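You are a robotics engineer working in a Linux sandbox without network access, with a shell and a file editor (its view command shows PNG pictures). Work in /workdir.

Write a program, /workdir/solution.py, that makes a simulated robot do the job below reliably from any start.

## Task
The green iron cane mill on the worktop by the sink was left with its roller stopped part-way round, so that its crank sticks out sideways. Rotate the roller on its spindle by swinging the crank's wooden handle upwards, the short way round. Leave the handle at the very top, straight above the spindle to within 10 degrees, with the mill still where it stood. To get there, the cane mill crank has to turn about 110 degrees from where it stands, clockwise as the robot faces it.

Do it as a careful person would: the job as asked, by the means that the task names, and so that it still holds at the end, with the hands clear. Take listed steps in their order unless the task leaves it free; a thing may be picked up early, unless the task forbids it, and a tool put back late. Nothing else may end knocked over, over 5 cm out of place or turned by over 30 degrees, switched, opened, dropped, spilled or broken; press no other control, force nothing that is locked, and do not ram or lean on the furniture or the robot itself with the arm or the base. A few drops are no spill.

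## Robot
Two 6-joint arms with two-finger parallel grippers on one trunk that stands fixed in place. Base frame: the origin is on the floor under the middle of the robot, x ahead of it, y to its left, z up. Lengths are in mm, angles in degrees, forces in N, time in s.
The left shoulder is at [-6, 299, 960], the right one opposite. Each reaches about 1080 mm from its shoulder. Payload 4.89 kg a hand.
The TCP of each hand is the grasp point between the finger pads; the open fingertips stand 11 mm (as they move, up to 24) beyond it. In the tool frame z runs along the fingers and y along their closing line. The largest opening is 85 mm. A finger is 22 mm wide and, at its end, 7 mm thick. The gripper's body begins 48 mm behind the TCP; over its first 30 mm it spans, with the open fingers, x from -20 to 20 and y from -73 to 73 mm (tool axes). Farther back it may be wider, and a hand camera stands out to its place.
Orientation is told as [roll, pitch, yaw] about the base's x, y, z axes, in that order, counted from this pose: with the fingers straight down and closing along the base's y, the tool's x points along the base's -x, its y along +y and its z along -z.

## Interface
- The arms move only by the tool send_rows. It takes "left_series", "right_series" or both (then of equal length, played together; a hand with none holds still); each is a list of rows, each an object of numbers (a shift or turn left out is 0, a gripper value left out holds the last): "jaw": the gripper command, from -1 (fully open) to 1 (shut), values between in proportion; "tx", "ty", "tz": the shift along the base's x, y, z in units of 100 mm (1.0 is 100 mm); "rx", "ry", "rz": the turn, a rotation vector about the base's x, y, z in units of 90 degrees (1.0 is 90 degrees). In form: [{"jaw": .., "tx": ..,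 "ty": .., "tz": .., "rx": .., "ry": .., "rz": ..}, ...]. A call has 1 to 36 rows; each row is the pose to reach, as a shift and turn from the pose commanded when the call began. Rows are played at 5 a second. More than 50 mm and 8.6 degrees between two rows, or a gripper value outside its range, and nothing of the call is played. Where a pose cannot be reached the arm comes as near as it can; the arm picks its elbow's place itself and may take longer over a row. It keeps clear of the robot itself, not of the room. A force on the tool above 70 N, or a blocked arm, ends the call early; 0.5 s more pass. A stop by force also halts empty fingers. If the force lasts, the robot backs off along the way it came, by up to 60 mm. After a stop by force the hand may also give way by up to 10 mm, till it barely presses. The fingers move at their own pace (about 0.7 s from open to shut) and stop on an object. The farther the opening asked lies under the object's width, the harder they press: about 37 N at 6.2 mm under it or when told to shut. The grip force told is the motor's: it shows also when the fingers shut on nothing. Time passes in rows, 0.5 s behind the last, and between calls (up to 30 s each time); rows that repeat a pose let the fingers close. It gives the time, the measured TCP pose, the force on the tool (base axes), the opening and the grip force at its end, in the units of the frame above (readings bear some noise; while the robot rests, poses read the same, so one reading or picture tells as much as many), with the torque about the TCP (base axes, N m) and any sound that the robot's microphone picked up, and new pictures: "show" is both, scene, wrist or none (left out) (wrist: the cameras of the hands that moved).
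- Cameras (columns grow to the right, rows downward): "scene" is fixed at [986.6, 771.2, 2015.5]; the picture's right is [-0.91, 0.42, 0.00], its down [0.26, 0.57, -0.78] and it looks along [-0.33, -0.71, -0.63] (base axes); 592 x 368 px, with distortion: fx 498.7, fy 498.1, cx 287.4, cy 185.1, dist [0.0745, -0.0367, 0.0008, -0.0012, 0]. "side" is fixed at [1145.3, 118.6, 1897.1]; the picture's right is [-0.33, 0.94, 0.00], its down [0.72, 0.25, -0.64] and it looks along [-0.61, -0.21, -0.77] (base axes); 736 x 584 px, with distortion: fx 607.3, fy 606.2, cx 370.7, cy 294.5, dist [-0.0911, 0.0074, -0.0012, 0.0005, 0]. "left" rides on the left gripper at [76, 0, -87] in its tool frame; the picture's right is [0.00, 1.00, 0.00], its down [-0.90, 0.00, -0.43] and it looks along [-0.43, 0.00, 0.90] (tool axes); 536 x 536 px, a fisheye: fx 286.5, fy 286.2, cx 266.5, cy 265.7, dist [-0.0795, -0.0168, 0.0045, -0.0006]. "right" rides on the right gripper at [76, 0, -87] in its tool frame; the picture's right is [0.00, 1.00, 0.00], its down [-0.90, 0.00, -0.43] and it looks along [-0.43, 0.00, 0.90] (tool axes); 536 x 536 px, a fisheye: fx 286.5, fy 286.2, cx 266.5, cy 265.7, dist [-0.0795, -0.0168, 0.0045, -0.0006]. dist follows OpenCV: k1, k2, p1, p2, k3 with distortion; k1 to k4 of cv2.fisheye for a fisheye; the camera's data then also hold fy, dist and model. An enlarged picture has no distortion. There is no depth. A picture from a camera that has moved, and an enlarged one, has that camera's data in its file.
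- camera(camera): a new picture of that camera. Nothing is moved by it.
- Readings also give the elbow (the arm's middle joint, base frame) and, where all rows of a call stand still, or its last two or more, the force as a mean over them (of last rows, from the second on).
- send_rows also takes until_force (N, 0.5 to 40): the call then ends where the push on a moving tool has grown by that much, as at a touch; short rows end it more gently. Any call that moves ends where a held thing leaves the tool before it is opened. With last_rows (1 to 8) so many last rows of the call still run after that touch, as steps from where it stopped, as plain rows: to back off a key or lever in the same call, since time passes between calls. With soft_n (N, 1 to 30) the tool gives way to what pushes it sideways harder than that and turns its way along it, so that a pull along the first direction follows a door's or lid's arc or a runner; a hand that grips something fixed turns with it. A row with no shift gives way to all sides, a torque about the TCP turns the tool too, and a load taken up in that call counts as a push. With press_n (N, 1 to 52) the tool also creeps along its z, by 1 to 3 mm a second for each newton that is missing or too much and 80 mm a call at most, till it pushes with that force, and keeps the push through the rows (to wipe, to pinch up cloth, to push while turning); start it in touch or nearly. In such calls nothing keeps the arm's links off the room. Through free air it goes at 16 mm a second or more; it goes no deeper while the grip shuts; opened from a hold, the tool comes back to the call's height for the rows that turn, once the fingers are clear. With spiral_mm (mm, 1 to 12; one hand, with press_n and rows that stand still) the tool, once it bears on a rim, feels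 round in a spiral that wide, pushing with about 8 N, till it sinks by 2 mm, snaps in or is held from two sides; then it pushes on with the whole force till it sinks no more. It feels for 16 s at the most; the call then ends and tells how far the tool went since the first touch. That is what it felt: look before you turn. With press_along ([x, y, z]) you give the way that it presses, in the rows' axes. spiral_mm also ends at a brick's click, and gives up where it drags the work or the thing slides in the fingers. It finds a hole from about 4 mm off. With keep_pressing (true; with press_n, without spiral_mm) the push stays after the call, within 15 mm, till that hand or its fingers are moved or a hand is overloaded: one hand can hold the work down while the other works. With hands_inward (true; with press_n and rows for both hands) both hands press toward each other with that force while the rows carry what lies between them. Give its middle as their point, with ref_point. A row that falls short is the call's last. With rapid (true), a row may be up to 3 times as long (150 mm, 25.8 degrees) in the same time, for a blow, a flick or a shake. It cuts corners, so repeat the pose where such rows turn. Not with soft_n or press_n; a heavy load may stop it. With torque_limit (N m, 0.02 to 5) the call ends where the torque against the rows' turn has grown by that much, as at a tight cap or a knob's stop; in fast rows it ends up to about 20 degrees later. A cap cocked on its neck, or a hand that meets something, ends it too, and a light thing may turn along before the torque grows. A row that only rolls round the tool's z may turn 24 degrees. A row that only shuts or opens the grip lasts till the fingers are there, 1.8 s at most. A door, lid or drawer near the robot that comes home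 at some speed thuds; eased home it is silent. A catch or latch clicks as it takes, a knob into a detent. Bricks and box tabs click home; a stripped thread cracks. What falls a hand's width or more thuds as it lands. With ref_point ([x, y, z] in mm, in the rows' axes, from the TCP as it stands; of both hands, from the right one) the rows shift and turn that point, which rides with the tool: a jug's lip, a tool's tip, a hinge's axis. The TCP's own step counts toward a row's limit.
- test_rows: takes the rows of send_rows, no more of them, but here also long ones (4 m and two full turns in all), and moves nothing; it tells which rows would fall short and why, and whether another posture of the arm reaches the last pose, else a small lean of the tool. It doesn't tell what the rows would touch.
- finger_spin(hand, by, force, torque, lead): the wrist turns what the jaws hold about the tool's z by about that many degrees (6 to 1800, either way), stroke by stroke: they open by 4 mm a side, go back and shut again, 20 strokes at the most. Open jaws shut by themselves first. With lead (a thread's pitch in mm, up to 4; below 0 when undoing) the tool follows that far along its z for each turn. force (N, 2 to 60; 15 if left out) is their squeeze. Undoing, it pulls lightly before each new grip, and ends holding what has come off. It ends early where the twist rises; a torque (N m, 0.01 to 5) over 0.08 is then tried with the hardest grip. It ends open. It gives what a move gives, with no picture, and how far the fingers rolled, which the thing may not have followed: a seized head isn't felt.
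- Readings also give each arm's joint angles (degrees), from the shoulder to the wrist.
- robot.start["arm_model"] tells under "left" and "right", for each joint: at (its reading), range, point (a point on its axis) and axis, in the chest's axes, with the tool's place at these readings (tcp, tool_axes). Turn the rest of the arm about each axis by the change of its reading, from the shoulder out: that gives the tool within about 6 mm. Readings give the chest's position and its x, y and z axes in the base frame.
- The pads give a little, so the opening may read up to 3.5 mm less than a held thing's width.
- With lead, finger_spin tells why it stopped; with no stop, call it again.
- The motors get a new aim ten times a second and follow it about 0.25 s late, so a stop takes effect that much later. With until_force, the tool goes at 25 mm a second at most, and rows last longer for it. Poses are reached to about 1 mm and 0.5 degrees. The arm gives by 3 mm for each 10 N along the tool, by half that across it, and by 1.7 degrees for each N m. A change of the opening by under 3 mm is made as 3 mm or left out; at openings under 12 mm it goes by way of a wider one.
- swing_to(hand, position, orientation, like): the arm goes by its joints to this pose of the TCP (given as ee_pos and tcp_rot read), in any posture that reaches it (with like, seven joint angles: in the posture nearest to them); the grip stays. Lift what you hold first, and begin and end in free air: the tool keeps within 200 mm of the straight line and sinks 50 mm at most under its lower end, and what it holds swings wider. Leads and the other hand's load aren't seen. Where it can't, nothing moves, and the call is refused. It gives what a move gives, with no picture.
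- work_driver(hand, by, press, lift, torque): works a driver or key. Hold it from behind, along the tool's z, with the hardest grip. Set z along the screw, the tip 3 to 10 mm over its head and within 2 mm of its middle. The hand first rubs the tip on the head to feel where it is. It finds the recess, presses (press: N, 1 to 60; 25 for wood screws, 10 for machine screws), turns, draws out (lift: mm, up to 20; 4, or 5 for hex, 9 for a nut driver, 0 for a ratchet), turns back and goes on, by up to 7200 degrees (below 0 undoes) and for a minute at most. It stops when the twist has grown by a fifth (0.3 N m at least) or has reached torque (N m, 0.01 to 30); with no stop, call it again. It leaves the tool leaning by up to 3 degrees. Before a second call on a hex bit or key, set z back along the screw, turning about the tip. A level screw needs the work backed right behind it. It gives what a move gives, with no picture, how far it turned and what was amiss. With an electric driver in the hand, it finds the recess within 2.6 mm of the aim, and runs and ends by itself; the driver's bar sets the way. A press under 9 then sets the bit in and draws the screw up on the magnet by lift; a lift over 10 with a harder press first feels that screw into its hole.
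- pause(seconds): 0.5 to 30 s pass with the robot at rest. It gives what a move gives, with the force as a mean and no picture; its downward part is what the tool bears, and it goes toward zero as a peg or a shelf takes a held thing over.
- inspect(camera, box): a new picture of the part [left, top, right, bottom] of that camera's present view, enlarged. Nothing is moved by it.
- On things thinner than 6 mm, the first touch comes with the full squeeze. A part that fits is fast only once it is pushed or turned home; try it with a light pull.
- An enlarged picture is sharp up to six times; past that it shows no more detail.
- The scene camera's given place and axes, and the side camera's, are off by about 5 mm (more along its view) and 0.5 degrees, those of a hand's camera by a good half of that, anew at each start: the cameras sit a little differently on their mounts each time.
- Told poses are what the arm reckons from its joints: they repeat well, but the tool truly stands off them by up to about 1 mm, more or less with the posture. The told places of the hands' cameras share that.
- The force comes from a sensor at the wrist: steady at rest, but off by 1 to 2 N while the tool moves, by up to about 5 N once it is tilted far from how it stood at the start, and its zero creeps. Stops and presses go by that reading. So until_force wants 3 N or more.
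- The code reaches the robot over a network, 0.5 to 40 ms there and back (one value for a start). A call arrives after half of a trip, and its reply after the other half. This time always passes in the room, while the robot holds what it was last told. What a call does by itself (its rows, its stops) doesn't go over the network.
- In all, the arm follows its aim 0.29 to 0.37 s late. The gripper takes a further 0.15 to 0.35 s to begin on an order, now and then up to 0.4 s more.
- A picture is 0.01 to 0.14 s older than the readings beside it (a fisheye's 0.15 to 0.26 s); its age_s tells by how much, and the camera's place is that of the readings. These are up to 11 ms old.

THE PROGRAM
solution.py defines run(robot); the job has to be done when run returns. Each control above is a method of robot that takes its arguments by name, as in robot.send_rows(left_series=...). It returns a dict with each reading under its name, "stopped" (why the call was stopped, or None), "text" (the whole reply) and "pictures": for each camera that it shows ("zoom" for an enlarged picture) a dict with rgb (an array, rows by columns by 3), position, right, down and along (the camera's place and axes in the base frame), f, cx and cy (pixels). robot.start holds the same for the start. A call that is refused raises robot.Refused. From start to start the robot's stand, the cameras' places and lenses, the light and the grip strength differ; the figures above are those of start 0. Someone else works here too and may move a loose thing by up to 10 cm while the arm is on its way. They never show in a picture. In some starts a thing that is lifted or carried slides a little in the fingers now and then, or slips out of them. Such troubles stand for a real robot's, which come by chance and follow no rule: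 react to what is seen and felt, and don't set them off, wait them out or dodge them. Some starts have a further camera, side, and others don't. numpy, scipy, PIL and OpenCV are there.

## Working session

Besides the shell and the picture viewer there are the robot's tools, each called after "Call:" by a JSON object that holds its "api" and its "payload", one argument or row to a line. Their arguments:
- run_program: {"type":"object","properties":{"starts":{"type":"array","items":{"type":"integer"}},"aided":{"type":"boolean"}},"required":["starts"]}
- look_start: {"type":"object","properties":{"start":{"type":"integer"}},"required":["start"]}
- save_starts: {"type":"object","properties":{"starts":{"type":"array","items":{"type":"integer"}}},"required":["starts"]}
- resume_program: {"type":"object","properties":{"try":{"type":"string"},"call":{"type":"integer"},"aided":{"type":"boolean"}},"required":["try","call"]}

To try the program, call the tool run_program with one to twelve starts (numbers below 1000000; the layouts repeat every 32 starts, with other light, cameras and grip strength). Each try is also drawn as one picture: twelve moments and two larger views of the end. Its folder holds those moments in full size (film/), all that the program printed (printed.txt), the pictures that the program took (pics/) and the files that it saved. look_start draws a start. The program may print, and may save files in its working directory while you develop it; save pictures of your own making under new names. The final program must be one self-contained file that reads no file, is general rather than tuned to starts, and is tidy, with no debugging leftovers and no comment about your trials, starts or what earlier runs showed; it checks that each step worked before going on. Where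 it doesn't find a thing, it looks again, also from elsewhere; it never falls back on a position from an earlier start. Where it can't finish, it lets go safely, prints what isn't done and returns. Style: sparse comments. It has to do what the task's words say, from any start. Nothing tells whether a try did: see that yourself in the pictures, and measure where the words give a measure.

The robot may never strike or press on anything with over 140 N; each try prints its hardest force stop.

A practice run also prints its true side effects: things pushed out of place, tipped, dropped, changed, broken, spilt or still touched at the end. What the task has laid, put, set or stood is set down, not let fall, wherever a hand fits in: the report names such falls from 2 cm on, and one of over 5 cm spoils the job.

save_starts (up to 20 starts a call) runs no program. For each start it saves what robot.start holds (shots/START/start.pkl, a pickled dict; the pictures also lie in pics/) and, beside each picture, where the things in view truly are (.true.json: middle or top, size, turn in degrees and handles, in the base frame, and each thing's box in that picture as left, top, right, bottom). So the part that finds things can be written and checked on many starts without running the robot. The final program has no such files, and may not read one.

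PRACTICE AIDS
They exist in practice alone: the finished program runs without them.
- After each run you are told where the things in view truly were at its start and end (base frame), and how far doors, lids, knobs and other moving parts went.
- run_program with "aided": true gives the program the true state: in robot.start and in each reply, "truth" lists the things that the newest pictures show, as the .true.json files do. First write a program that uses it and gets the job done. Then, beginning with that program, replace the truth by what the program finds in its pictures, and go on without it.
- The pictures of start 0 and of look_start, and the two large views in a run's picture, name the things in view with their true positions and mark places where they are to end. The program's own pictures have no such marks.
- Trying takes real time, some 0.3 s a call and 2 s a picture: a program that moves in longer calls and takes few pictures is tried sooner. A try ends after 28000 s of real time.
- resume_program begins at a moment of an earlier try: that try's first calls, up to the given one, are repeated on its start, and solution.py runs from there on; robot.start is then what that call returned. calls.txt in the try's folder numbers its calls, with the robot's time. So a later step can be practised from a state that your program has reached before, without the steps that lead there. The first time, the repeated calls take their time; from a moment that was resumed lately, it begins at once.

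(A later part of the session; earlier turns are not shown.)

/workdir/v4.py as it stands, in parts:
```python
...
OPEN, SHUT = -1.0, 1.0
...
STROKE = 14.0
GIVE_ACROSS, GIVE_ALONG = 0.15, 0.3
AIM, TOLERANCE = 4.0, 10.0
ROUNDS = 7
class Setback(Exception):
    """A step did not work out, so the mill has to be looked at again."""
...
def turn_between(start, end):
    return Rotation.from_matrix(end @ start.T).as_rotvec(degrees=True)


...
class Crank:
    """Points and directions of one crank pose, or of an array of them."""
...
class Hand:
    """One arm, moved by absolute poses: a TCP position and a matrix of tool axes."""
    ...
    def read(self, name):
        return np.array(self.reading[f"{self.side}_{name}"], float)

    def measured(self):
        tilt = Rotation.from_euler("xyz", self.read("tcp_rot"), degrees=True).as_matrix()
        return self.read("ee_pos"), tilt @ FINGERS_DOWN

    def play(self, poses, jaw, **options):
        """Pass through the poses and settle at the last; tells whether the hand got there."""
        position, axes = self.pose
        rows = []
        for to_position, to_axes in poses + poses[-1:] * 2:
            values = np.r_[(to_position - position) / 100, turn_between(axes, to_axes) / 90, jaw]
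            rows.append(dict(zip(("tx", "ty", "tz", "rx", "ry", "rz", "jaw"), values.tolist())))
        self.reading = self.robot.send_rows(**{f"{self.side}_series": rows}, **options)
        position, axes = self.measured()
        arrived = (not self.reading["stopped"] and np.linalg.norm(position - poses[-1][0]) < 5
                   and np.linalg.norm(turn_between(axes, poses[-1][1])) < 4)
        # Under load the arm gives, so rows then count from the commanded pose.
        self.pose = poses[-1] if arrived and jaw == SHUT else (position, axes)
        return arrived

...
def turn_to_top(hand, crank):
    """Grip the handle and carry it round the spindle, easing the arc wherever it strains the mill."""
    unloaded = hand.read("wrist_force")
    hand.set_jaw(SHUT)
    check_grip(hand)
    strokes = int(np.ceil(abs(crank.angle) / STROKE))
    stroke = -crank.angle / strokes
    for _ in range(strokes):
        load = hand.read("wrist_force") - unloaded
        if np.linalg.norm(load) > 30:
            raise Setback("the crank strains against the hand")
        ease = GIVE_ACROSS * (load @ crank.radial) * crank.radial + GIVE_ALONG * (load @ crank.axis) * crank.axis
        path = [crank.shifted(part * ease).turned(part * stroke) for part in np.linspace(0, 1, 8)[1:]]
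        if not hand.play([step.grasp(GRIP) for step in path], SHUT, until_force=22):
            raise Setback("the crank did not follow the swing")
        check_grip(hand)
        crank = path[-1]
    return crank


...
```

```bash
cd /workdir && cat > inject3.py <<'E'


_refit, _run, _play = refit_crank, run, Hand.play
ST = {}
np.set_printoptions(suppress=True)


def refit_crank(view, crank):
    c = _refit(view, crank)
    ST["n"] += 1
    if ST["n"] == 1:
        return Crank(c.pose + [0, 0, 0, 4, 14])
    return c


def play(self, poses, jaw, **o):
    r = _play(self, poses, jaw, **o)
    p, a = self.measured()
    if jaw == SHUT:
        print(r, "dp", ((p - poses[-1][0]) @ a).round(1), "dr", (turn_between(poses[-1][1], a) @ a).round(1),
              "F", (self.read("wrist_force") @ a).round(0), "T", (self.read("torque") @ a).round(1), self.reading["stopped"])
        if not r:
            print(self.reading["text"][:400])
    return r


Hand.play = play


def run(robot):
    ST.update(n=0)
    _run(robot)
E
cat v4.py inject3.py > solution.py
```

```text
(no output)
```

Call:
{"api": "run_program", "payload": {
  "starts": [0,1],
  "aided": true
}}

```text
start 0: the program ran to its end; ended at 95 s after 52 calls; force stops 0; side effects: none; picture: runs/011_start0/film.png
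truly, at the start (base frame, mm): cane mill crank middle [891.0, -195.0, 1130.0], turned to 69.9 degrees (shut 0.0, open 360.0)
truly, at the end (base frame, mm): cane mill crank middle [881.0, -205.0, 1150.0], turned to 178.5 degrees (shut 0.0, open 360.0); back roller of the cane mill middle [864.0, -267.0, 1135.0], turned to 178.5 degrees (shut 0.0, open 360.0)
truly, parts that move: cane mill crank turns from 0 (shut) to 360 (open) degrees: 69.9 at the start, 69.6 to 178.5 on the way, 178.5 at the end; back roller of the cane mill turns from 0 (shut) to 360 (open) degrees: 69.9 at the start, 69.6 to 178.5 on the way, 178.5 at the end; cutlery cupboard left drawer slides from 0 (shut) to 420 (open) mm: 0 at the start, 0 to 0 on the way, 0 at the end; cutlery cupboard right drawer slides from 0 (shut) to 420 (open) mm: 0 at the start, 0 to 0 on the way, 0 at the end
True dp [ 0.  -0.1 -0. ] dr [0. 0. 0.] F [ 2. -2. -1.] T [ 0.1 -0.4 -0.3] None
False dp [-7.   2.6  0.9] dr [ 0.1 -0.9  0. ] F [-10.   3.   4.] T [-0.3 -0.6  0.1] None
time: 31.6
left_ee_pos: [891.7, -18.2, 1117.8]
left_tcp_rot: [-90.2, -7.7, 49.9]
left_wrist_force: [9.9, 5.6, -1.8]
left_mean force: [10.66, 5.76, -1.87]
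left_torque: [0.25, 0.1, 0.67]
left_gripper_width: 22.0
left_finger_force: 36.8
left_joint angles: [12.7, 55.0, 0.0, 63.5, 208.7, 62.6, 82.4]
left_elbow: [398.0, 337.0, 1204.0]
right_ee_pos: [437.7, -220.5, 1412.4]
right_tcp_rot: [0.0, -39.8, 31.
Setback: the crank did not follow the swing.
True dp [0. 0. 0.] dr [0. 0. 0.] F [ 2. -2. -1.] T [-0.1 -0.3 -0.3] None
True dp [-0.3  0.2  0.1] dr [-0.1 -0.2  0.1] F [ 1.  0. -1.] T [-0.1 -0.4  0.2] None
True dp [-0.6  0.6  0.3] dr [-0.1 -0.4  0.2] F [-0. -0. -1.] T [-0.2 -0.3  0.2] None
True dp [-0.7  0.8  0.9] dr [-0.2  0.   0.1] F [-2. -1. -1.] T [-0.  -0.3  0.1] None
True dp [-0.8  0.3  0.8] dr [-0.3 -0.3  0.2] F [-3. -1.  1.] T [-0.4 -0.1  0.2] None
True dp [-1.   0.1  0.4] dr [-0.3 -0.3  0.2] F [-4. -1.  1.] T [-0.3 -0.1  0. ] None
True dp [-1.2  0.4  0.1] dr [-0.4 -0.3  0.1] F [-4. -2. -3.] T [-0.6 -0.   0. ] None
True dp [-1.8  0.1  0.8] dr [-0.3 -0.1  0.1] F [-5.  0.  1.] T [-0.2  0.1  0.2] None
Done: the handle stands 1.2 degrees from the top.

start 1: the program ran to its end; ended at 96 s after 52 calls; force stops 0; side effects: none; picture: runs/011_start1/film.png
truly, at the start (base frame, mm): cane mill crank middle [926.0, -160.0, 1130.0], turned to 69.9 degrees (shut 0.0, open 360.0)
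truly, at the end (base frame, mm): cane mill crank middle [916.0, -170.0, 1150.0], turned to 181.2 degrees (shut 0.0, open 360.0); back roller of the cane mill middle [899.0, -232.0, 1135.0], turned to 181.2 degrees (shut 0.0, open 360.0)
truly, parts that move: cane mill crank turns from 0 (shut) to 360 (open) degrees: 69.9 at the start, 69.7 to 181.2 on the way, 181.2 at the end; back roller of the cane mill turns from 0 (shut) to 360 (open) degrees: 69.9 at the start, 69.7 to 181.2 on the way, 181.2 at the end; cutlery cupboard left drawer slides from 0 (shut) to 420 (open) mm: 0 at the start, 0 to 0 on the way, 0 at the end; cutlery cupboard right drawer slides from 0 (shut) to 420 (open) mm: 0 at the start, 0 to 0 on the way, 0 at the end
True dp [-0.1 -0.  -0.1] dr [-0.2 -0.1  0.1] F [ 1.  1. -1.] T [-0.3 -0.1 -0.1] None
False dp [-7.3  2.8  0.9] dr [ 0.1 -0.9  0. ] F [-13.   6.   5.] T [-0.2 -0.4  0.2] None
time: 32.0
left_ee_pos: [923.2, 17.4, 1117.6]
left_tcp_rot: [-90.2, -7.7, 50.1]
left_wrist_force: [12.1, 7.2, -4.1]
left_mean force: [12.34, 6.81, -4.18]
left_torque: [0.24, 0.0, 0.45]
left_gripper_width: 22.0
left_finger_force: 41.5
left_joint angles: [9.4, 57.1, 0.0, 59.1, 206.5, 59.5, 82.4]
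left_elbow: [410.8, 354.9, 1190.9]
right_ee_pos: [437.9, -220.7, 1412.8]
right_tcp_rot: [-0.1, -40.0, 31.
Setback: the crank did not follow the swing.
True dp [0. 0. 0.] dr [0. 0. 0.] F [ 1.  1. -1.] T [-0.2 -0.1  0.2] None
True dp [ 0.2  0.3 -0.6] dr [-0.1  0.   0. ] F [ 3.  3. -4.] T [-0.2 -0.1  0.2] None
True dp [0.  0.1 0.1] dr [-0.2  0.   0.2] F [2. 2. 2.] T [ 0.5 -0.1 -0. ] None
True dp [ 0.2  0.6 -0.3] dr [-0.2  0.1  0.1] F [ 4.  2. -4.] T [ 0.  -0.2  0.2] None
True dp [0.5 0.4 0.6] dr [-0.2  0.   0.3] F [3. 2. 1.] T [-0.3 -0.2  0.2] None
True dp [0.7 0.6 0.2] dr [-0.1  0.1  0.4] F [ 5.  1. -0.] T [-0.3 -0.1  0.2] None
True dp [1.1 0.4 0.1] dr [-0.2  0.1  0.4] F [4. 1. 1.] T [ 0.  -0.1  0.2] None
True dp [ 1.   0.5 -0.2] dr [-0.3  0.3  0.3] F [ 5.  1. -2.] T [-0.5 -0.   0.2] None
Done: the handle stands 1.2 degrees from the top.
```

```bash
cd /workdir && python - <<'E'
s=open('v4.py').read()
def rep(a,b):
    global s
    assert s.count(a)==1,a
    s=s.replace(a,b)
rep('GIVE_ACROSS, GIVE_ALONG = 0.15, 0.3\n','')
rep('''        arrived = (not self.reading["stopped"] and np.linalg.norm(position - poses[-1][0]) < 5
                   and np.linalg.norm(turn_between(axes, poses[-1][1])) < 4)
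        # Under load the arm gives, so rows then count from the commanded pose.
        self.pose = poses[-1] if arrived and jaw == SHUT else (position, axes)
''','''        holding = jaw == SHUT
        arrived = (not self.reading["stopped"] and np.linalg.norm(position - poses[-1][0]) < (10 if holding else 5)
                   and np.linalg.norm(turn_between(axes, poses[-1][1])) < 4)
        # Under load the arm gives, so rows then count from the commanded pose.
        self.pose = poses[-1] if arrived and holding else (position, axes)
''')
rep('''        load = hand.read("wrist_force") - unloaded
        if np.linalg.norm(load) > 30:
            raise Setback("the crank strains against the hand")
        ease = GIVE_ACROSS * (load @ crank.radial) * crank.radial + GIVE_ALONG * (load @ crank.axis) * crank.axis
''','''        if np.linalg.norm(hand.read("wrist_force") - unloaded) > 30:
            raise Setback("the crank strains against the hand")
        give = hand.measured()[0] - hand.pose[0]
        ease = (give @ crank.radial) * crank.radial + (give @ crank.axis) * crank.axis
''')
rep('easing the arc wherever it strains the mill.','moving the arc to where the crank pulls the hand.')
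open('v5.py','w').write(s)
E
sed -i 's/return Crank(c.pose + \[0, 0, 0, 4, 14\])/return Crank(c.pose + [0, 0, 0, 2, 6])/; /if not r:/,+1d' inject3.py; cat v5.py inject3.py > solution.py
```

```text
(no output)
```

Call:
{"api": "run_program", "payload": {
  "starts": [0,1],
  "aided": true
}}

```text
start 0: the program ran to its end; ended at 90 s after 47 calls; force stops 0; side effects: none; picture: runs/012_start0/film.png
truly, at the start (base frame, mm): cane mill crank middle [891.0, -195.0, 1130.0], turned to 69.9 degrees (shut 0.0, open 360.0)
truly, at the end (base frame, mm): cane mill crank middle [881.0, -205.0, 1150.0], turned to 178.7 degrees (shut 0.0, open 360.0); back roller of the cane mill middle [864.0, -267.0, 1135.0], turned to 178.7 degrees (shut 0.0, open 360.0)
truly, parts that move: cane mill crank turns from 0 (shut) to 360 (open) degrees: 69.9 at the start, 69.6 to 178.7 on the way, 178.7 at the end; back roller of the cane mill turns from 0 (shut) to 360 (open) degrees: 69.9 at the start, 69.6 to 178.7 on the way, 178.7 at the end; cutlery cupboard left drawer slides from 0 (shut) to 420 (open) mm: 0 at the start, 0 to 0 on the way, 0 at the end; cutlery cupboard right drawer slides from 0 (shut) to 420 (open) mm: 0 at the start, 0 to 0 on the way, 0 at the end
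True dp [0. 0. 0.] dr [0. 0. 0.] F [ 2. -1. -1.] T [-0.2 -0.4 -0.2] None
True dp [-2.7  1.5 -0. ] dr [ 0.1 -0.7  0.1] F [-6.  1. -0.] T [-0.4 -0.4  0.1] None
True dp [-3.5  1.1  0.2] dr [ 0.1 -0.7  0.5] F [-7.  1.  0.] T [ 0.1 -0.4 -0. ] None
True dp [-3.3  1.1 -0.3] dr [ 0.3 -0.6  0.6] F [-6.  1. -1.] T [-0.3 -0.5  0.2] None
True dp [-3.3  1.  -0.3] dr [ 0.4 -0.6  0.3] F [-10.   1.   1.] T [ 0.3 -0.2  0. ] None
True dp [-3.4  0.1 -0.5] dr [ 0.7 -0.6  0.7] F [-9.  1. -0.] T [ 0.1 -0.2  0.1] None
True dp [-3.3  0.1 -0.5] dr [ 0.8 -0.6  0.5] F [-8.  1.  0.] T [ 0.1 -0.   0.2] None
True dp [-3.3 -0.3 -1. ] dr [ 1.  -0.5  0.4] F [-9.  1. -1.] T [ 0.1 -0.1  0.1] None
True dp [-3.3 -0.7 -1. ] dr [ 0.9 -0.4  0.3] F [-7. -1. -1.] T [ 0.2  0.1 -0. ] None
True dp [-0.1 -0.1 -0.1] dr [ 0. -0.  0.] F [-1. -1. -1.] T [-0.5  0.2 -0. ] None
True dp [-0.6 -0.3  0.2] dr [-0.1  0.1  0. ] F [-4. -1.  3.] T [-0.2  0.2 -0. ] None
Done: the handle stands 1.1 degrees from the top.

start 1: the program ran to its end; ended at 61 s after 33 calls; force stops 0; side effects: none; picture: runs/012_start1/film.png
truly, at the start (base frame, mm): cane mill crank middle [926.0, -160.0, 1130.0], turned to 69.9 degrees (shut 0.0, open 360.0)
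truly, at the end (base frame, mm): cane mill crank middle [917.0, -169.0, 1150.0], turned to 177.0 degrees (shut 0.0, open 360.0); back roller of the cane mill middle [899.0, -232.0, 1135.0], turned to 177.0 degrees (shut 0.0, open 360.0)
truly, parts that move: cane mill crank turns from 0 (shut) to 360 (open) degrees: 69.9 at the start, 69.7 to 177 on the way, 177 at the end; back roller of the cane mill turns from 0 (shut) to 360 (open) degrees: 69.9 at the start, 69.7 to 177 on the way, 177 at the end; cutlery cupboard left drawer slides from 0 (shut) to 420 (open) mm: 0 at the start, 0 to 0 on the way, 0 at the end; cutlery cupboard right drawer slides from 0 (shut) to 420 (open) mm: 0 at the start, 0 to 0 on the way, 0 at the end
True dp [-0.1 -0.  -0.1] dr [ 0.  -0.1 -0. ] F [1. 1. 0.] T [ 0.2 -0.2  0.3] None
True dp [-2.7  0.7  0.1] dr [ 0.  -0.7  0.3] F [-3.  2.  2.] T [ 0.1 -0.2 -0.1] None
True dp [-3.4  1.5  0.1] dr [ 0.1 -0.6  0.4] F [-4.  4.  3.] T [ 0.4 -0.3  0.2] None
True dp [-2.9  1.3 -0.4] dr [ 0.4 -0.6  0.7] F [-3.  4.  1.] T [ 0.6 -0.2  0.3] None
True dp [-3.   0.6 -0.6] dr [ 0.7 -0.4  0.7] F [-5.  2.  2.] T [ 0.3 -0.1  0.1] None
True dp [-2.2  0.8 -0.8] dr [ 1.1 -0.4  0.4] F [-4.  3.  0.] T [ 0.7 -0.1  0.2] None
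True dp [-2.4  0.4 -1. ] dr [ 1.2 -0.5  0.5] F [-3.  2. -0.] T [ 0.8 -0.4  0.2] None
True dp [-2.1 -0.1 -1.1] dr [ 1.4 -0.4  0.5] F [-2.  1. -1.] T [ 0.7 -0.3  0.1] None
True dp [-2.1 -0.1 -1.5] dr [ 1.3 -0.6  0.4] F [-2. -1. -2.] T [ 0.6 -0.6 -0.1] None
Done: the handle stands 2.8 degrees from the top.
```

```bash
cd /workdir && cp v5.py solution.py && python -m pyflakes solution.py 2>/dev/null; python -c "import solution"; grep -nE "inject|truth|open\(|pickle|print" solution.py; awk 'length>120' solution.py; sed -n '/^def turn_to_top/,$p' solution.py
```

```text
432:        print("Not done: the handle was not seen standing at the top.")
434:        print(f"Not done: the handle stands {abs(crank.angle):.0f} degrees from the top.")
436:        print("Not done: the handle is at the top, but the mill no longer stands where it stood.")
438:        print(f"Done: the handle stands {abs(crank.angle):.1f} degrees from the top.")
459:            print(f"Setback: {reason}.")
def turn_to_top(hand, crank):
    """Grip the handle and carry it round the spindle, moving the arc to where the crank pulls the hand."""
    unloaded = hand.read("wrist_force")
    hand.set_jaw(SHUT)
    check_grip(hand)
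    strokes = int(np.ceil(abs(crank.angle) / STROKE))
    stroke = -crank.angle / strokes
    for _ in range(strokes):
        if np.linalg.norm(hand.read("wrist_force") - unloaded) > 30:
            raise Setback("the crank strains against the hand")
        give = hand.measured()[0] - hand.pose[0]
        ease = (give @ crank.radial) * crank.radial + (give @ crank.axis) * crank.axis
        path = [crank.shifted(part * ease).turned(part * stroke) for part in np.linspace(0, 1, 8)[1:]]
        if not hand.play([step.grasp(GRIP) for step in path], SHUT, until_force=22):
            raise Setback("the crank did not follow the swing")
        check_grip(hand)
        crank = path[-1]
    return crank


def let_go(hand):
    hand.set_jaw(OPEN)
    position, axes = hand.pose
    hand.move(position - (CLEAR - GRIP) * axes[:, 2], axes, step=15)


def swing(hand, crank):
    """Bring the handle to the top and draw the hand back; returns the pose that the crank should have."""
    if not hand.move(*crank.grasp(CLEAR)):
        raise Setback("the hand cannot get in front of the handle")
    try:
        if not hand.move(*crank.grasp(LAST_LOOK), step=5, until_force=8):
            raise Setback("the way to the handle is blocked")
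        crank = refit_crank(take_view(hand.robot, hand.side), crank)
        if not hand.move(*crank.grasp(GRIP), step=5, until_force=8):
            raise Setback("the fingers did not get round the handle")
        return turn_to_top(hand, crank)
    finally:
        let_go(hand)


def report(crank, before):
    if crank is None:
        print("Not done: the handle was not seen standing at the top.")
    elif abs(crank.angle) > TOLERANCE:
        print(f"Not done: the handle stands {abs(crank.angle):.0f} degrees from the top.")
    elif before is not None and np.linalg.norm(crank.spindle - before.spindle) > 20:
        print("Not done: the handle is at the top, but the mill no longer stands where it stood.")
    else:
        print(f"Done: the handle stands {abs(crank.angle):.1f} degrees from the top.")


def run(robot):
    hands = [Hand(robot, "right"), Hand(robot, "left")]
    expected = before = None
    setbacks = 0
    for rounds_left in reversed(range(ROUNDS)):
        crank = None
        try:
            if expected is None:
                eye, target = SURVEYS[setbacks % len(SURVEYS)]
                expected = survey(robot, hands, eye, target if before is None else before.spindle)
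            # The arm that stands most nearly in line with the spindle works with a free wrist.
            hand = min(hands, key=lambda h: abs((h.shoulder - expected.spindle) @ expected.left))
            crank = measure(hand, expected, CLOSE_VIEWS[setbacks % len(CLOSE_VIEWS)])
            if abs(crank.angle) <= AIM or not rounds_left:
                break
            before = crank
            expected = swing(hand, crank)
        except (Setback, robot.Refused) as reason:
            print(f"Setback: {reason}.")
            expected = None
            setbacks += 1
    report(crank, before)
```

Call:
{"api": "run_program", "payload": {
  "starts": [20000,31001,42002,53003,64004,75005,86006,97007,108008,119009,130010,141011]
}}

```text
start 20000: the program ran to its end; ended at 62 s after 33 calls; force stops 0; side effects: none; picture: runs/013_start20000/film.png
truly, at the start (base frame, mm): cane mill crank middle [891.0, -195.0, 1130.0], turned to 69.9 degrees (shut 0.0, open 360.0)
truly, at the end (base frame, mm): cane mill crank middle [881.0, -205.0, 1150.0], turned to 180.9 degrees (shut 0.0, open 360.0); back roller of the cane mill middle [864.0, -267.0, 1135.0], turned to 180.9 degrees (shut 0.0, open 360.0)
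truly, parts that move: cane mill crank turns from 0 (shut) to 360 (open) degrees: 69.9 at the start, 69.5 to 180.9 on the way, 180.9 at the end; back roller of the cane mill turns from 0 (shut) to 360 (open) degrees: 69.9 at the start, 69.5 to 180.9 on the way, 180.9 at the end; cutlery cupboard left drawer slides from 0 (shut) to 420 (open) mm: 0 at the start, 0 to 0 on the way, 0 at the end; cutlery cupboard right drawer slides from 0 (shut) to 420 (open) mm: 0 at the start, 0 to 0 on the way, 0 at the end
Done: the handle stands 0.8 degrees from the top.

start 31001: the program ran to its end; ended at 61 s after 33 calls; force stops 0; side effects: none; picture: runs/013_start31001/film.png
truly, at the start (base frame, mm): cane mill crank middle [891.0, -124.0, 1130.0], turned to 69.9 degrees (shut 0.0, open 360.0)
truly, at the end (base frame, mm): cane mill crank middle [881.0, -134.0, 1150.0], turned to 181.7 degrees (shut 0.0, open 360.0); back roller of the cane mill middle [864.0, -196.0, 1135.0], turned to 181.7 degrees (shut 0.0, open 360.0)
truly, parts that move: cane mill crank turns from 0 (shut) to 360 (open) degrees: 69.9 at the start, 69.6 to 181.7 on the way, 181.7 at the end; back roller of the cane mill turns from 0 (shut) to 360 (open) degrees: 69.9 at the start, 69.6 to 181.7 on the way, 181.7 at the end; cutlery cupboard left drawer slides from 0 (shut) to 420 (open) mm: 0 at the start, 0 to 0 on the way, 0 at the end; cutlery cupboard right drawer slides from 0 (shut) to 420 (open) mm: 0 at the start, 0 to 0 on the way, 0 at the end
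Done: the handle stands 1.2 degrees from the top.

start 42002: the program ran to its end; ended at 63 s after 33 calls; force stops 0; side effects: none; picture: runs/013_start42002/film.png
truly, at the start (base frame, mm): cane mill crank middle [891.0, -124.0, 1130.0], turned to 69.9 degrees (shut 0.0, open 360.0)
truly, at the end (base frame, mm): cane mill crank middle [881.0, -134.0, 1150.0], turned to 181.0 degrees (shut 0.0, open 360.0); back roller of the cane mill middle [864.0, -196.0, 1135.0], turned to 181.0 degrees (shut 0.0, open 360.0)
truly, parts that move: cane mill crank turns from 0 (shut) to 360 (open) degrees: 69.9 at the start, 69.5 to 181 on the way, 181 at the end; back roller of the cane mill turns from 0 (shut) to 360 (open) degrees: 69.9 at the start, 69.5 to 181 on the way, 181 at the end; cutlery cupboard left drawer slides from 0 (shut) to 420 (open) mm: 0 at the start, 0 to 0 on the way, 0 at the end; cutlery cupboard right drawer slides from 0 (shut) to 420 (open) mm: 0 at the start, 0 to 0 on the way, 0 at the end
Done: the handle stands 0.9 degrees from the top.

start 53003: the program ran to its end; ended at 61 s after 33 calls; force stops 0; side effects: none; picture: runs/013_start53003/film.png
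truly, at the start (base frame, mm): cane mill crank middle [891.0, -124.0, 1130.0], turned to 69.9 degrees (shut 0.0, open 360.0)
truly, at the end (base frame, mm): cane mill crank middle [881.0, -134.0, 1150.0], turned to 180.6 degrees (shut 0.0, open 360.0); back roller of the cane mill middle [864.0, -196.0, 1135.0], turned to 180.6 degrees (shut 0.0, open 360.0)
truly, parts that move: cane mill crank turns from 0 (shut) to 360 (open) degrees: 69.9 at the start, 69.2 to 180.6 on the way, 180.6 at the end; back roller of the cane mill turns from 0 (shut) to 360 (open) degrees: 69.9 at the start, 69.2 to 180.6 on the way, 180.6 at the end; cutlery cupboard left drawer slides from 0 (shut) to 420 (open) mm: 0 at the start, 0 to 0 on the way, 0 at the end; cutlery cupboard right drawer slides from 0 (shut) to 420 (open) mm: 0 at the start, 0 to 0 on the way, 0 at the end
Done: the handle stands 0.1 degrees from the top.

start 64004: the program ran to its end; ended at 62 s after 33 calls; force stops 0; side effects: none; picture: runs/013_start64004/film.png
truly, at the start (base frame, mm): cane mill crank middle [926.0, -160.0, 1130.0], turned to 69.9 degrees (shut 0.0, open 360.0)
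truly, at the end (base frame, mm): cane mill crank middle [916.0, -170.0, 1150.0], turned to 180.2 degrees (shut 0.0, open 360.0); back roller of the cane mill middle [899.0, -232.0, 1135.0], turned to 180.2 degrees (shut 0.0, open 360.0)
truly, parts that move: cane mill crank turns from 0 (shut) to 360 (open) degrees: 69.9 at the start, 69.7 to 180.2 on the way, 180.2 at the end; back roller of the cane mill turns from 0 (shut) to 360 (open) degrees: 69.9 at the start, 69.7 to 180.2 on the way, 180.2 at the end; cutlery cupboard left drawer slides from 0 (shut) to 420 (open) mm: 0 at the start, 0 to 0 on the way, 0 at the end; cutlery cupboard right drawer slides from 0 (shut) to 420 (open) mm: 0 at the start, 0 to 0 on the way, 0 at the end
Done: the handle stands 0.5 degrees from the top.

start 75005: the program ran to its end; ended at 61 s after 33 calls; force stops 0; side effects: none; picture: runs/013_start75005/film.png
truly, at the start (base frame, mm): cane mill crank middle [891.0, -124.0, 1130.0], turned to 69.9 degrees (shut 0.0, open 360.0)
truly, at the end (base frame, mm): cane mill crank middle [881.0, -134.0, 1150.0], turned to 180.5 degrees (shut 0.0, open 360.0); back roller of the cane mill middle [864.0, -196.0, 1135.0], turned to 180.5 degrees (shut 0.0, open 360.0)
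truly, parts that move: cane mill crank turns from 0 (shut) to 360 (open) degrees: 69.9 at the start, 69.5 to 180.5 on the way, 180.5 at the end; back roller of the cane mill turns from 0 (shut) to 360 (open) degrees: 69.9 at the start, 69.5 to 180.5 on the way, 180.5 at the end; cutlery cupboard left drawer slides from 0 (shut) to 420 (open) mm: 0 at the start, 0 to 0 on the way, 0 at the end; cutlery cupboard right drawer slides from 0 (shut) to 420 (open) mm: 0 at the start, 0 to 0 on the way, 0 at the end
Done: the handle stands 0.9 degrees from the top.

start 86006: the program ran to its end; ended at 62 s after 33 calls; force stops 0; side effects: none; picture: runs/013_start86006/film.png
truly, at the start (base frame, mm): cane mill crank middle [891.0, -124.0, 1130.0], turned to 69.9 degrees (shut 0.0, open 360.0)
truly, at the end (base frame, mm): cane mill crank middle [881.0, -134.0, 1150.0], turned to 181.2 degrees (shut 0.0, open 360.0); back roller of the cane mill middle [864.0, -196.0, 1135.0], turned to 181.2 degrees (shut 0.0, open 360.0)
truly, parts that move: cane mill crank turns from 0 (shut) to 360 (open) degrees: 69.9 at the start, 69.2 to 181.3 on the way, 181.2 at the end; back roller of the cane mill turns from 0 (shut) to 360 (open) degrees: 69.9 at the start, 69.2 to 181.3 on the way, 181.2 at the end; cutlery cupboard left drawer slides from 0 (shut) to 420 (open) mm: 0 at the start, 0 to 0 on the way, 0 at the end; cutlery cupboard right drawer slides from 0 (shut) to 420 (open) mm: 0 at the start, 0 to 0 on the way, 0 at the end
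Done: the handle stands 1.1 degrees from the top.

start 97007: the program ran to its end; ended at 62 s after 33 calls; force stops 0; side effects: none; picture: runs/013_start97007/film.png
truly, at the start (base frame, mm): cane mill crank middle [926.0, -160.0, 1130.0], turned to 69.9 degrees (shut 0.0, open 360.0)
truly, at the end (base frame, mm): cane mill crank middle [916.0, -169.0, 1150.0], turned to 179.8 degrees (shut 0.0, open 360.0); back roller of the cane mill middle [900.0, -232.0, 1135.0], turned to 179.8 degrees (shut 0.0, open 360.0)
truly, parts that move: cane mill crank turns from 0 (shut) to 360 (open) degrees: 69.9 at the start, 69.9 to 179.8 on the way, 179.8 at the end; back roller of the cane mill turns from 0 (shut) to 360 (open) degrees: 69.9 at the start, 69.9 to 179.8 on the way, 179.8 at the end; cutlery cupboard left drawer slides from 0 (shut) to 420 (open) mm: 0 at the start, 0 to 0 on the way, 0 at the end; cutlery cupboard right drawer slides from 0 (shut) to 420 (open) mm: 0 at the start, 0 to 0 on the way, 0 at the end
Done: the handle stands 0.6 degrees from the top.

start 108008: the program ran to its end; ended at 62 s after 33 calls; force stops 0; side effects: none; picture: runs/013_start108008/film.png
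truly, at the start (base frame, mm): cane mill crank middle [891.0, -124.0, 1130.0], turned to 69.9 degrees (shut 0.0, open 360.0)
truly, at the end (base frame, mm): cane mill crank middle [881.0, -134.0, 1150.0], turned to 177.4 degrees (shut 0.0, open 360.0); back roller of the cane mill middle [864.0, -197.0, 1135.0], turned to 177.4 degrees (shut 0.0, open 360.0)
truly, parts that move: cane mill crank turns from 0 (shut) to 360 (open) degrees: 69.9 at the start, 68.8 to 177.4 on the way, 177.4 at the end; back roller of the cane mill turns from 0 (shut) to 360 (open) degrees: 69.9 at the start, 68.8 to 177.4 on the way, 177.4 at the end; cutlery cupboard left drawer slides from 0 (shut) to 420 (open) mm: 0 at the start, 0 to 0 on the way, 0 at the end; cutlery cupboard right drawer slides from 0 (shut) to 420 (open) mm: 0 at the start, 0 to 0 on the way, 0 at the end
Done: the handle stands 2.4 degrees from the top.

start 119009: the program ran to its end; ended at 61 s after 33 calls; force stops 0; side effects: none; picture: runs/013_start119009/film.png
truly, at the start (base frame, mm): cane mill crank middle [926.0, -160.0, 1130.0], turned to 69.9 degrees (shut 0.0, open 360.0)
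truly, at the end (base frame, mm): cane mill crank middle [916.0, -170.0, 1150.0], turned to 180.9 degrees (shut 0.0, open 360.0); back roller of the cane mill middle [899.0, -232.0, 1135.0], turned to 180.9 degrees (shut 0.0, open 360.0)
truly, parts that move: cane mill crank turns from 0 (shut) to 360 (open) degrees: 69.9 at the start, 69.9 to 181 on the way, 180.9 at the end; back roller of the cane mill turns from 0 (shut) to 360 (open) degrees: 69.9 at the start, 69.9 to 181 on the way, 180.9 at the end; cutlery cupboard left drawer slides from 0 (shut) to 420 (open) mm: 0 at the start, 0 to 0 on the way, 0 at the end; cutlery cupboard right drawer slides from 0 (shut) to 420 (open) mm: 0 at the start, 0 to 0 on the way, 0 at the end
Done: the handle stands 1.0 degrees from the top.

start 130010: the program ran to its end; ended at 61 s after 33 calls; force stops 0; side effects: none; picture: runs/013_start130010/film.png
truly, at the start (base frame, mm): cane mill crank middle [891.0, -124.0, 1130.0], turned to 69.9 degrees (shut 0.0, open 360.0)
truly, at the end (base frame, mm): cane mill crank middle [881.0, -134.0, 1150.0], turned to 180.3 degrees (shut 0.0, open 360.0); back roller of the cane mill middle [864.0, -197.0, 1135.0], turned to 180.3 degrees (shut 0.0, open 360.0)
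truly, parts that move: cane mill crank turns from 0 (shut) to 360 (open) degrees: 69.9 at the start, 69.9 to 180.3 on the way, 180.3 at the end; back roller of the cane mill turns from 0 (shut) to 360 (open) degrees: 69.9 at the start, 69.9 to 180.3 on the way, 180.3 at the end; cutlery cupboard left drawer slides from 0 (shut) to 420 (open) mm: 0 at the start, 0 to 0 on the way, 0 at the end; cutlery cupboard right drawer slides from 0 (shut) to 420 (open) mm: 0 at the start, 0 to 0 on the way, 0 at the end
Done: the handle stands 0.5 degrees from the top.

start 141011: the program ran to its end; ended at 61 s after 33 calls; force stops 0; side effects: none; picture: runs/013_start141011/film.png
truly, at the start (base frame, mm): cane mill crank middle [891.0, -124.0, 1130.0], turned to 69.9 degrees (shut 0.0, open 360.0)
truly, at the end (base frame, mm): cane mill crank middle [881.0, -134.0, 1150.0], turned to 179.0 degrees (shut 0.0, open 360.0); back roller of the cane mill middle [864.0, -196.0, 1135.0], turned to 179.0 degrees (shut 0.0, open 360.0)
truly, parts that move: cane mill crank turns from 0 (shut) to 360 (open) degrees: 69.9 at the start, 69.1 to 179 on the way, 179 at the end; back roller of the cane mill turns from 0 (shut) to 360 (open) degrees: 69.9 at the start, 69.1 to 179 on the way, 179 at the end; cutlery cupboard left drawer slides from 0 (shut) to 420 (open) mm: 0 at the start, 0 to 0 on the way, 0 at the end; cutlery cupboard right drawer slides from 0 (shut) to 420 (open) mm: 0 at the start, 0 to 0 on the way, 0 at the end
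Done: the handle stands 1.0 degrees from the top.
```

Call:
{"api": "run_program", "payload": {
  "starts": [200012,311117,422222,533327,644432,755537,866642,977747,250052,361157,472262,583367]
}}

```text
start 200012: the program ran to its end; ended at 63 s after 33 calls; force stops 0; side effects: none; picture: runs/014_start200012/film.png
truly, at the start (base frame, mm): cane mill crank middle [891.0, -195.0, 1130.0], turned to 69.9 degrees (shut 0.0, open 360.0)
truly, at the end (base frame, mm): cane mill crank middle [881.0, -205.0, 1150.0], turned to 179.2 degrees (shut 0.0, open 360.0); back roller of the cane mill middle [864.0, -267.0, 1135.0], turned to 179.2 degrees (shut 0.0, open 360.0)
truly, parts that move: cane mill crank turns from 0 (shut) to 360 (open) degrees: 69.9 at the start, 69.9 to 179.2 on the way, 179.2 at the end; back roller of the cane mill turns from 0 (shut) to 360 (open) degrees: 69.9 at the start, 69.9 to 179.2 on the way, 179.2 at the end; cutlery cupboard left drawer slides from 0 (shut) to 420 (open) mm: 0 at the start, 0 to 0 on the way, 0 at the end; cutlery cupboard right drawer slides from 0 (shut) to 420 (open) mm: 0 at the start, 0 to 0 on the way, 0 at the end
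Done: the handle stands 1.5 degrees from the top.

start 311117: the program ran to its end; ended at 60 s after 33 calls; force stops 0; side effects: none; picture: runs/014_start311117/film.png
truly, at the start (base frame, mm): cane mill crank middle [926.0, -160.0, 1130.0], turned to 69.9 degrees (shut 0.0, open 360.0)
truly, at the end (base frame, mm): cane mill crank middle [916.0, -169.0, 1150.0], turned to 180.9 degrees (shut 0.0, open 360.0); back roller of the cane mill middle [900.0, -232.0, 1135.0], turned to 180.9 degrees (shut 0.0, open 360.0)
truly, parts that move: cane mill crank turns from 0 (shut) to 360 (open) degrees: 69.9 at the start, 69.9 to 180.9 on the way, 180.9 at the end; back roller of the cane mill turns from 0 (shut) to 360 (open) degrees: 69.9 at the start, 69.9 to 180.9 on the way, 180.9 at the end; cutlery cupboard left drawer slides from 0 (shut) to 420 (open) mm: 0 at the start, 0 to 0 on the way, 0 at the end; cutlery cupboard right drawer slides from 0 (shut) to 420 (open) mm: 0 at the start, 0 to 0 on the way, 0 at the end
Done: the handle stands 0.6 degrees from the top.

start 422222: the program ran to its end; ended at 62 s after 33 calls; force stops 0; side effects: none; picture: runs/014_start422222/film.png
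truly, at the start (base frame, mm): cane mill crank middle [891.0, -124.0, 1130.0], turned to 69.9 degrees (shut 0.0, open 360.0)
truly, at the end (base frame, mm): cane mill crank middle [881.0, -134.0, 1150.0], turned to 179.3 degrees (shut 0.0, open 360.0); back roller of the cane mill middle [864.0, -196.0, 1135.0], turned to 179.3 degrees (shut 0.0, open 360.0)
truly, parts that move: cane mill crank turns from 0 (shut) to 360 (open) degrees: 69.9 at the start, 68.6 to 179.3 on the way, 179.3 at the end; back roller of the cane mill turns from 0 (shut) to 360 (open) degrees: 69.9 at the start, 68.6 to 179.3 on the way, 179.3 at the end; cutlery cupboard left drawer slides from 0 (shut) to 420 (open) mm: 0 at the start, 0 to 0 on the way, 0 at the end; cutlery cupboard right drawer slides from 0 (shut) to 420 (open) mm: 0 at the start, 0 to 0 on the way, 0 at the end
Done: the handle stands 0.9 degrees from the top.

start 533327: the program ran to its end; ended at 61 s after 33 calls; force stops 0; side effects: none; picture: runs/014_start533327/film.png
truly, at the start (base frame, mm): cane mill crank middle [926.0, -160.0, 1130.0], turned to 69.9 degrees (shut 0.0, open 360.0)
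truly, at the end (base frame, mm): cane mill crank middle [916.0, -169.0, 1150.0], turned to 179.2 degrees (shut 0.0, open 360.0); back roller of the cane mill middle [900.0, -232.0, 1135.0], turned to 179.2 degrees (shut 0.0, open 360.0)
truly, parts that move: cane mill crank turns from 0 (shut) to 360 (open) degrees: 69.9 at the start, 69.8 to 179.2 on the way, 179.2 at the end; back roller of the cane mill turns from 0 (shut) to 360 (open) degrees: 69.9 at the start, 69.8 to 179.2 on the way, 179.2 at the end; cutlery cupboard left drawer slides from 0 (shut) to 420 (open) mm: 0 at the start, 0 to 0 on the way, 0 at the end; cutlery cupboard right drawer slides from 0 (shut) to 420 (open) mm: 0 at the start, 0 to 0 on the way, 0 at the end
Done: the handle stands 0.7 degrees from the top.

start 644432: the program ran to its end; ended at 61 s after 33 calls; force stops 0; side effects: none; picture: runs/014_start644432/film.png
truly, at the start (base frame, mm): cane mill crank middle [891.0, -124.0, 1130.0], turned to 69.9 degrees (shut 0.0, open 360.0)
truly, at the end (base frame, mm): cane mill crank middle [881.0, -134.0, 1150.0], turned to 180.3 degrees (shut 0.0, open 360.0); back roller of the cane mill middle [864.0, -196.0, 1135.0], turned to 180.3 degrees (shut 0.0, open 360.0)
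truly, parts that move: cane mill crank turns from 0 (shut) to 360 (open) degrees: 69.9 at the start, 69.8 to 180.3 on the way, 180.3 at the end; back roller of the cane mill turns from 0 (shut) to 360 (open) degrees: 69.9 at the start, 69.8 to 180.3 on the way, 180.3 at the end; cutlery cupboard left drawer slides from 0 (shut) to 420 (open) mm: 0 at the start, 0 to 0 on the way, 0 at the end; cutlery cupboard right drawer slides from 0 (shut) to 420 (open) mm: 0 at the start, 0 to 0 on the way, 0 at the end
Done: the handle stands 0.3 degrees from the top.

start 755537: the program ran to its end; ended at 61 s after 33 calls; force stops 0; side effects: none; picture: runs/014_start755537/film.png
truly, at the start (base frame, mm): cane mill crank middle [891.0, -124.0, 1130.0], turned to 69.9 degrees (shut 0.0, open 360.0)
truly, at the end (base frame, mm): cane mill crank middle [881.0, -134.0, 1150.0], turned to 179.3 degrees (shut 0.0, open 360.0); back roller of the cane mill middle [864.0, -196.0, 1135.0], turned to 179.3 degrees (shut 0.0, open 360.0)
truly, parts that move: cane mill crank turns from 0 (shut) to 360 (open) degrees: 69.9 at the start, 69.9 to 179.3 on the way, 179.3 at the end; back roller of the cane mill turns from 0 (shut) to 360 (open) degrees: 69.9 at the start, 69.9 to 179.3 on the way, 179.3 at the end; cutlery cupboard left drawer slides from 0 (shut) to 420 (open) mm: 0 at the start, 0 to 0 on the way, 0 at the end; cutlery cupboard right drawer slides from 0 (shut) to 420 (open) mm: 0 at the start, 0 to 0 on the way, 0 at the end
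Done: the handle stands 0.4 degrees from the top.

start 866642: the program ran to its end; ended at 60 s after 33 calls; force stops 0; side effects: none; picture: runs/014_start866642/film.png
truly, at the start (base frame, mm): cane mill crank middle [891.0, -124.0, 1130.0], turned to 69.9 degrees (shut 0.0, open 360.0)
truly, at the end (base frame, mm): cane mill crank middle [881.0, -134.0, 1150.0], turned to 181.4 degrees (shut 0.0, open 360.0); back roller of the cane mill middle [864.0, -197.0, 1135.0], turned to 181.4 degrees (shut 0.0, open 360.0)
truly, parts that move: cane mill crank turns from 0 (shut) to 360 (open) degrees: 69.9 at the start, 69.9 to 181.4 on the way, 181.4 at the end; back roller of the cane mill turns from 0 (shut) to 360 (open) degrees: 69.9 at the start, 69.9 to 181.4 on the way, 181.4 at the end; cutlery cupboard left drawer slides from 0 (shut) to 420 (open) mm: 0 at the start, 0 to 0 on the way, 0 at the end; cutlery cupboard right drawer slides from 0 (shut) to 420 (open) mm: 0 at the start, 0 to 0 on the way, 0 at the end
Done: the handle stands 1.6 degrees from the top.

start 977747: the program ran to its end; ended at 61 s after 33 calls; force stops 0; side effects: none; picture: runs/014_start977747/film.png
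truly, at the start (base frame, mm): cane mill crank middle [891.0, -124.0, 1130.0], turned to 69.9 degrees (shut 0.0, open 360.0)
truly, at the end (base frame, mm): cane mill crank middle [881.0, -134.0, 1150.0], turned to 180.2 degrees (shut 0.0, open 360.0); back roller of the cane mill middle [864.0, -197.0, 1135.0], turned to 180.2 degrees (shut 0.0, open 360.0)
truly, parts that move: cane mill crank turns from 0 (shut) to 360 (open) degrees: 69.9 at the start, 69.5 to 180.2 on the way, 180.2 at the end; back roller of the cane mill turns from 0 (shut) to 360 (open) degrees: 69.9 at the start, 69.5 to 180.2 on the way, 180.2 at the end; cutlery cupboard left drawer slides from 0 (shut) to 420 (open) mm: 0 at the start, 0 to 0 on the way, 0 at the end; cutlery cupboard right drawer slides from 0 (shut) to 420 (open) mm: 0 at the start, 0 to 0 on the way, 0 at the end
Done: the handle stands 0.2 degrees from the top.

start 250052: the program ran to its end; ended at 61 s after 33 calls; force stops 0; side effects: none; picture: runs/014_start250052/film.png
truly, at the start (base frame, mm): cane mill crank middle [926.0, -160.0, 1130.0], turned to 69.9 degrees (shut 0.0, open 360.0)
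truly, at the end (base frame, mm): cane mill crank middle [916.0, -169.0, 1150.0], turned to 179.2 degrees (shut 0.0, open 360.0); back roller of the cane mill middle [900.0, -232.0, 1135.0], turned to 179.2 degrees (shut 0.0, open 360.0)
truly, parts that move: cane mill crank turns from 0 (shut) to 360 (open) degrees: 69.9 at the start, 69.6 to 179.2 on the way, 179.2 at the end; back roller of the cane mill turns from 0 (shut) to 360 (open) degrees: 69.9 at the start, 69.6 to 179.2 on the way, 179.2 at the end; cutlery cupboard left drawer slides from 0 (shut) to 420 (open) mm: 0 at the start, 0 to 0 on the way, 0 at the end; cutlery cupboard right drawer slides from 0 (shut) to 420 (open) mm: 0 at the start, 0 to 0 on the way, 0 at the end
Done: the handle stands 0.9 degrees from the top.

start 361157: the program ran to its end; ended at 60 s after 33 calls; force stops 0; side effects: none; picture: runs/014_start361157/film.png
truly, at the start (base frame, mm): cane mill crank middle [891.0, -124.0, 1130.0], turned to 69.9 degrees (shut 0.0, open 360.0)
truly, at the end (base frame, mm): cane mill crank middle [881.0, -134.0, 1150.0], turned to 180.3 degrees (shut 0.0, open 360.0); back roller of the cane mill middle [864.0, -197.0, 1135.0], turned to 180.3 degrees (shut 0.0, open 360.0)
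truly, parts that move: cane mill crank turns from 0 (shut) to 360 (open) degrees: 69.9 at the start, 69.9 to 180.3 on the way, 180.3 at the end; back roller of the cane mill turns from 0 (shut) to 360 (open) degrees: 69.9 at the start, 69.9 to 180.3 on the way, 180.3 at the end; cutlery cupboard left drawer slides from 0 (shut) to 420 (open) mm: 0 at the start, 0 to 0 on the way, 0 at the end; cutlery cupboard right drawer slides from 0 (shut) to 420 (open) mm: 0 at the start, 0 to 0 on the way, 0 at the end
Done: the handle stands 0.1 degrees from the top.

start 472262: the program ran to its end; ended at 61 s after 33 calls; force stops 0; side effects: none; picture: runs/014_start472262/film.png
truly, at the start (base frame, mm): cane mill crank middle [891.0, -195.0, 1130.0], turned to 69.9 degrees (shut 0.0, open 360.0)
truly, at the end (base frame, mm): cane mill crank middle [881.0, -205.0, 1150.0], turned to 178.4 degrees (shut 0.0, open 360.0); back roller of the cane mill middle [864.0, -267.0, 1135.0], turned to 178.4 degrees (shut 0.0, open 360.0)
truly, parts that move: cane mill crank turns from 0 (shut) to 360 (open) degrees: 69.9 at the start, 69.3 to 178.4 on the way, 178.4 at the end; back roller of the cane mill turns from 0 (shut) to 360 (open) degrees: 69.9 at the start, 69.3 to 178.4 on the way, 178.4 at the end; cutlery cupboard left drawer slides from 0 (shut) to 420 (open) mm: 0 at the start, 0 to 0 on the way, 0 at the end; cutlery cupboard right drawer slides from 0 (shut) to 420 (open) mm: 0 at the start, 0 to 0 on the way, 0 at the end
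Done: the handle stands 1.2 degrees from the top.

start 583367: the program ran to its end; ended at 63 s after 33 calls; force stops 0; side effects: none; picture: runs/014_start583367/film.png
truly, at the start (base frame, mm): cane mill crank middle [926.0, -160.0, 1130.0], turned to 69.9 degrees (shut 0.0, open 360.0)
truly, at the end (base frame, mm): cane mill crank middle [917.0, -169.0, 1150.0], turned to 177.2 degrees (shut 0.0, open 360.0); back roller of the cane mill middle [899.0, -232.0, 1135.0], turned to 177.2 degrees (shut 0.0, open 360.0)
truly, parts that move: cane mill crank turns from 0 (shut) to 360 (open) degrees: 69.9 at the start, 68.8 to 177.2 on the way, 177.2 at the end; back roller of the cane mill turns from 0 (shut) to 360 (open) degrees: 69.9 at the start, 68.8 to 177.2 on the way, 177.2 at the end; cutlery cupboard left drawer slides from 0 (shut) to 420 (open) mm: 0 at the start, 0 to 0 on the way, 0 at the end; cutlery cupboard right drawer slides from 0 (shut) to 420 (open) mm: 0 at the start, 0 to 0 on the way, 0 at the end
Done: the handle stands 2.6 degrees from the top.
```

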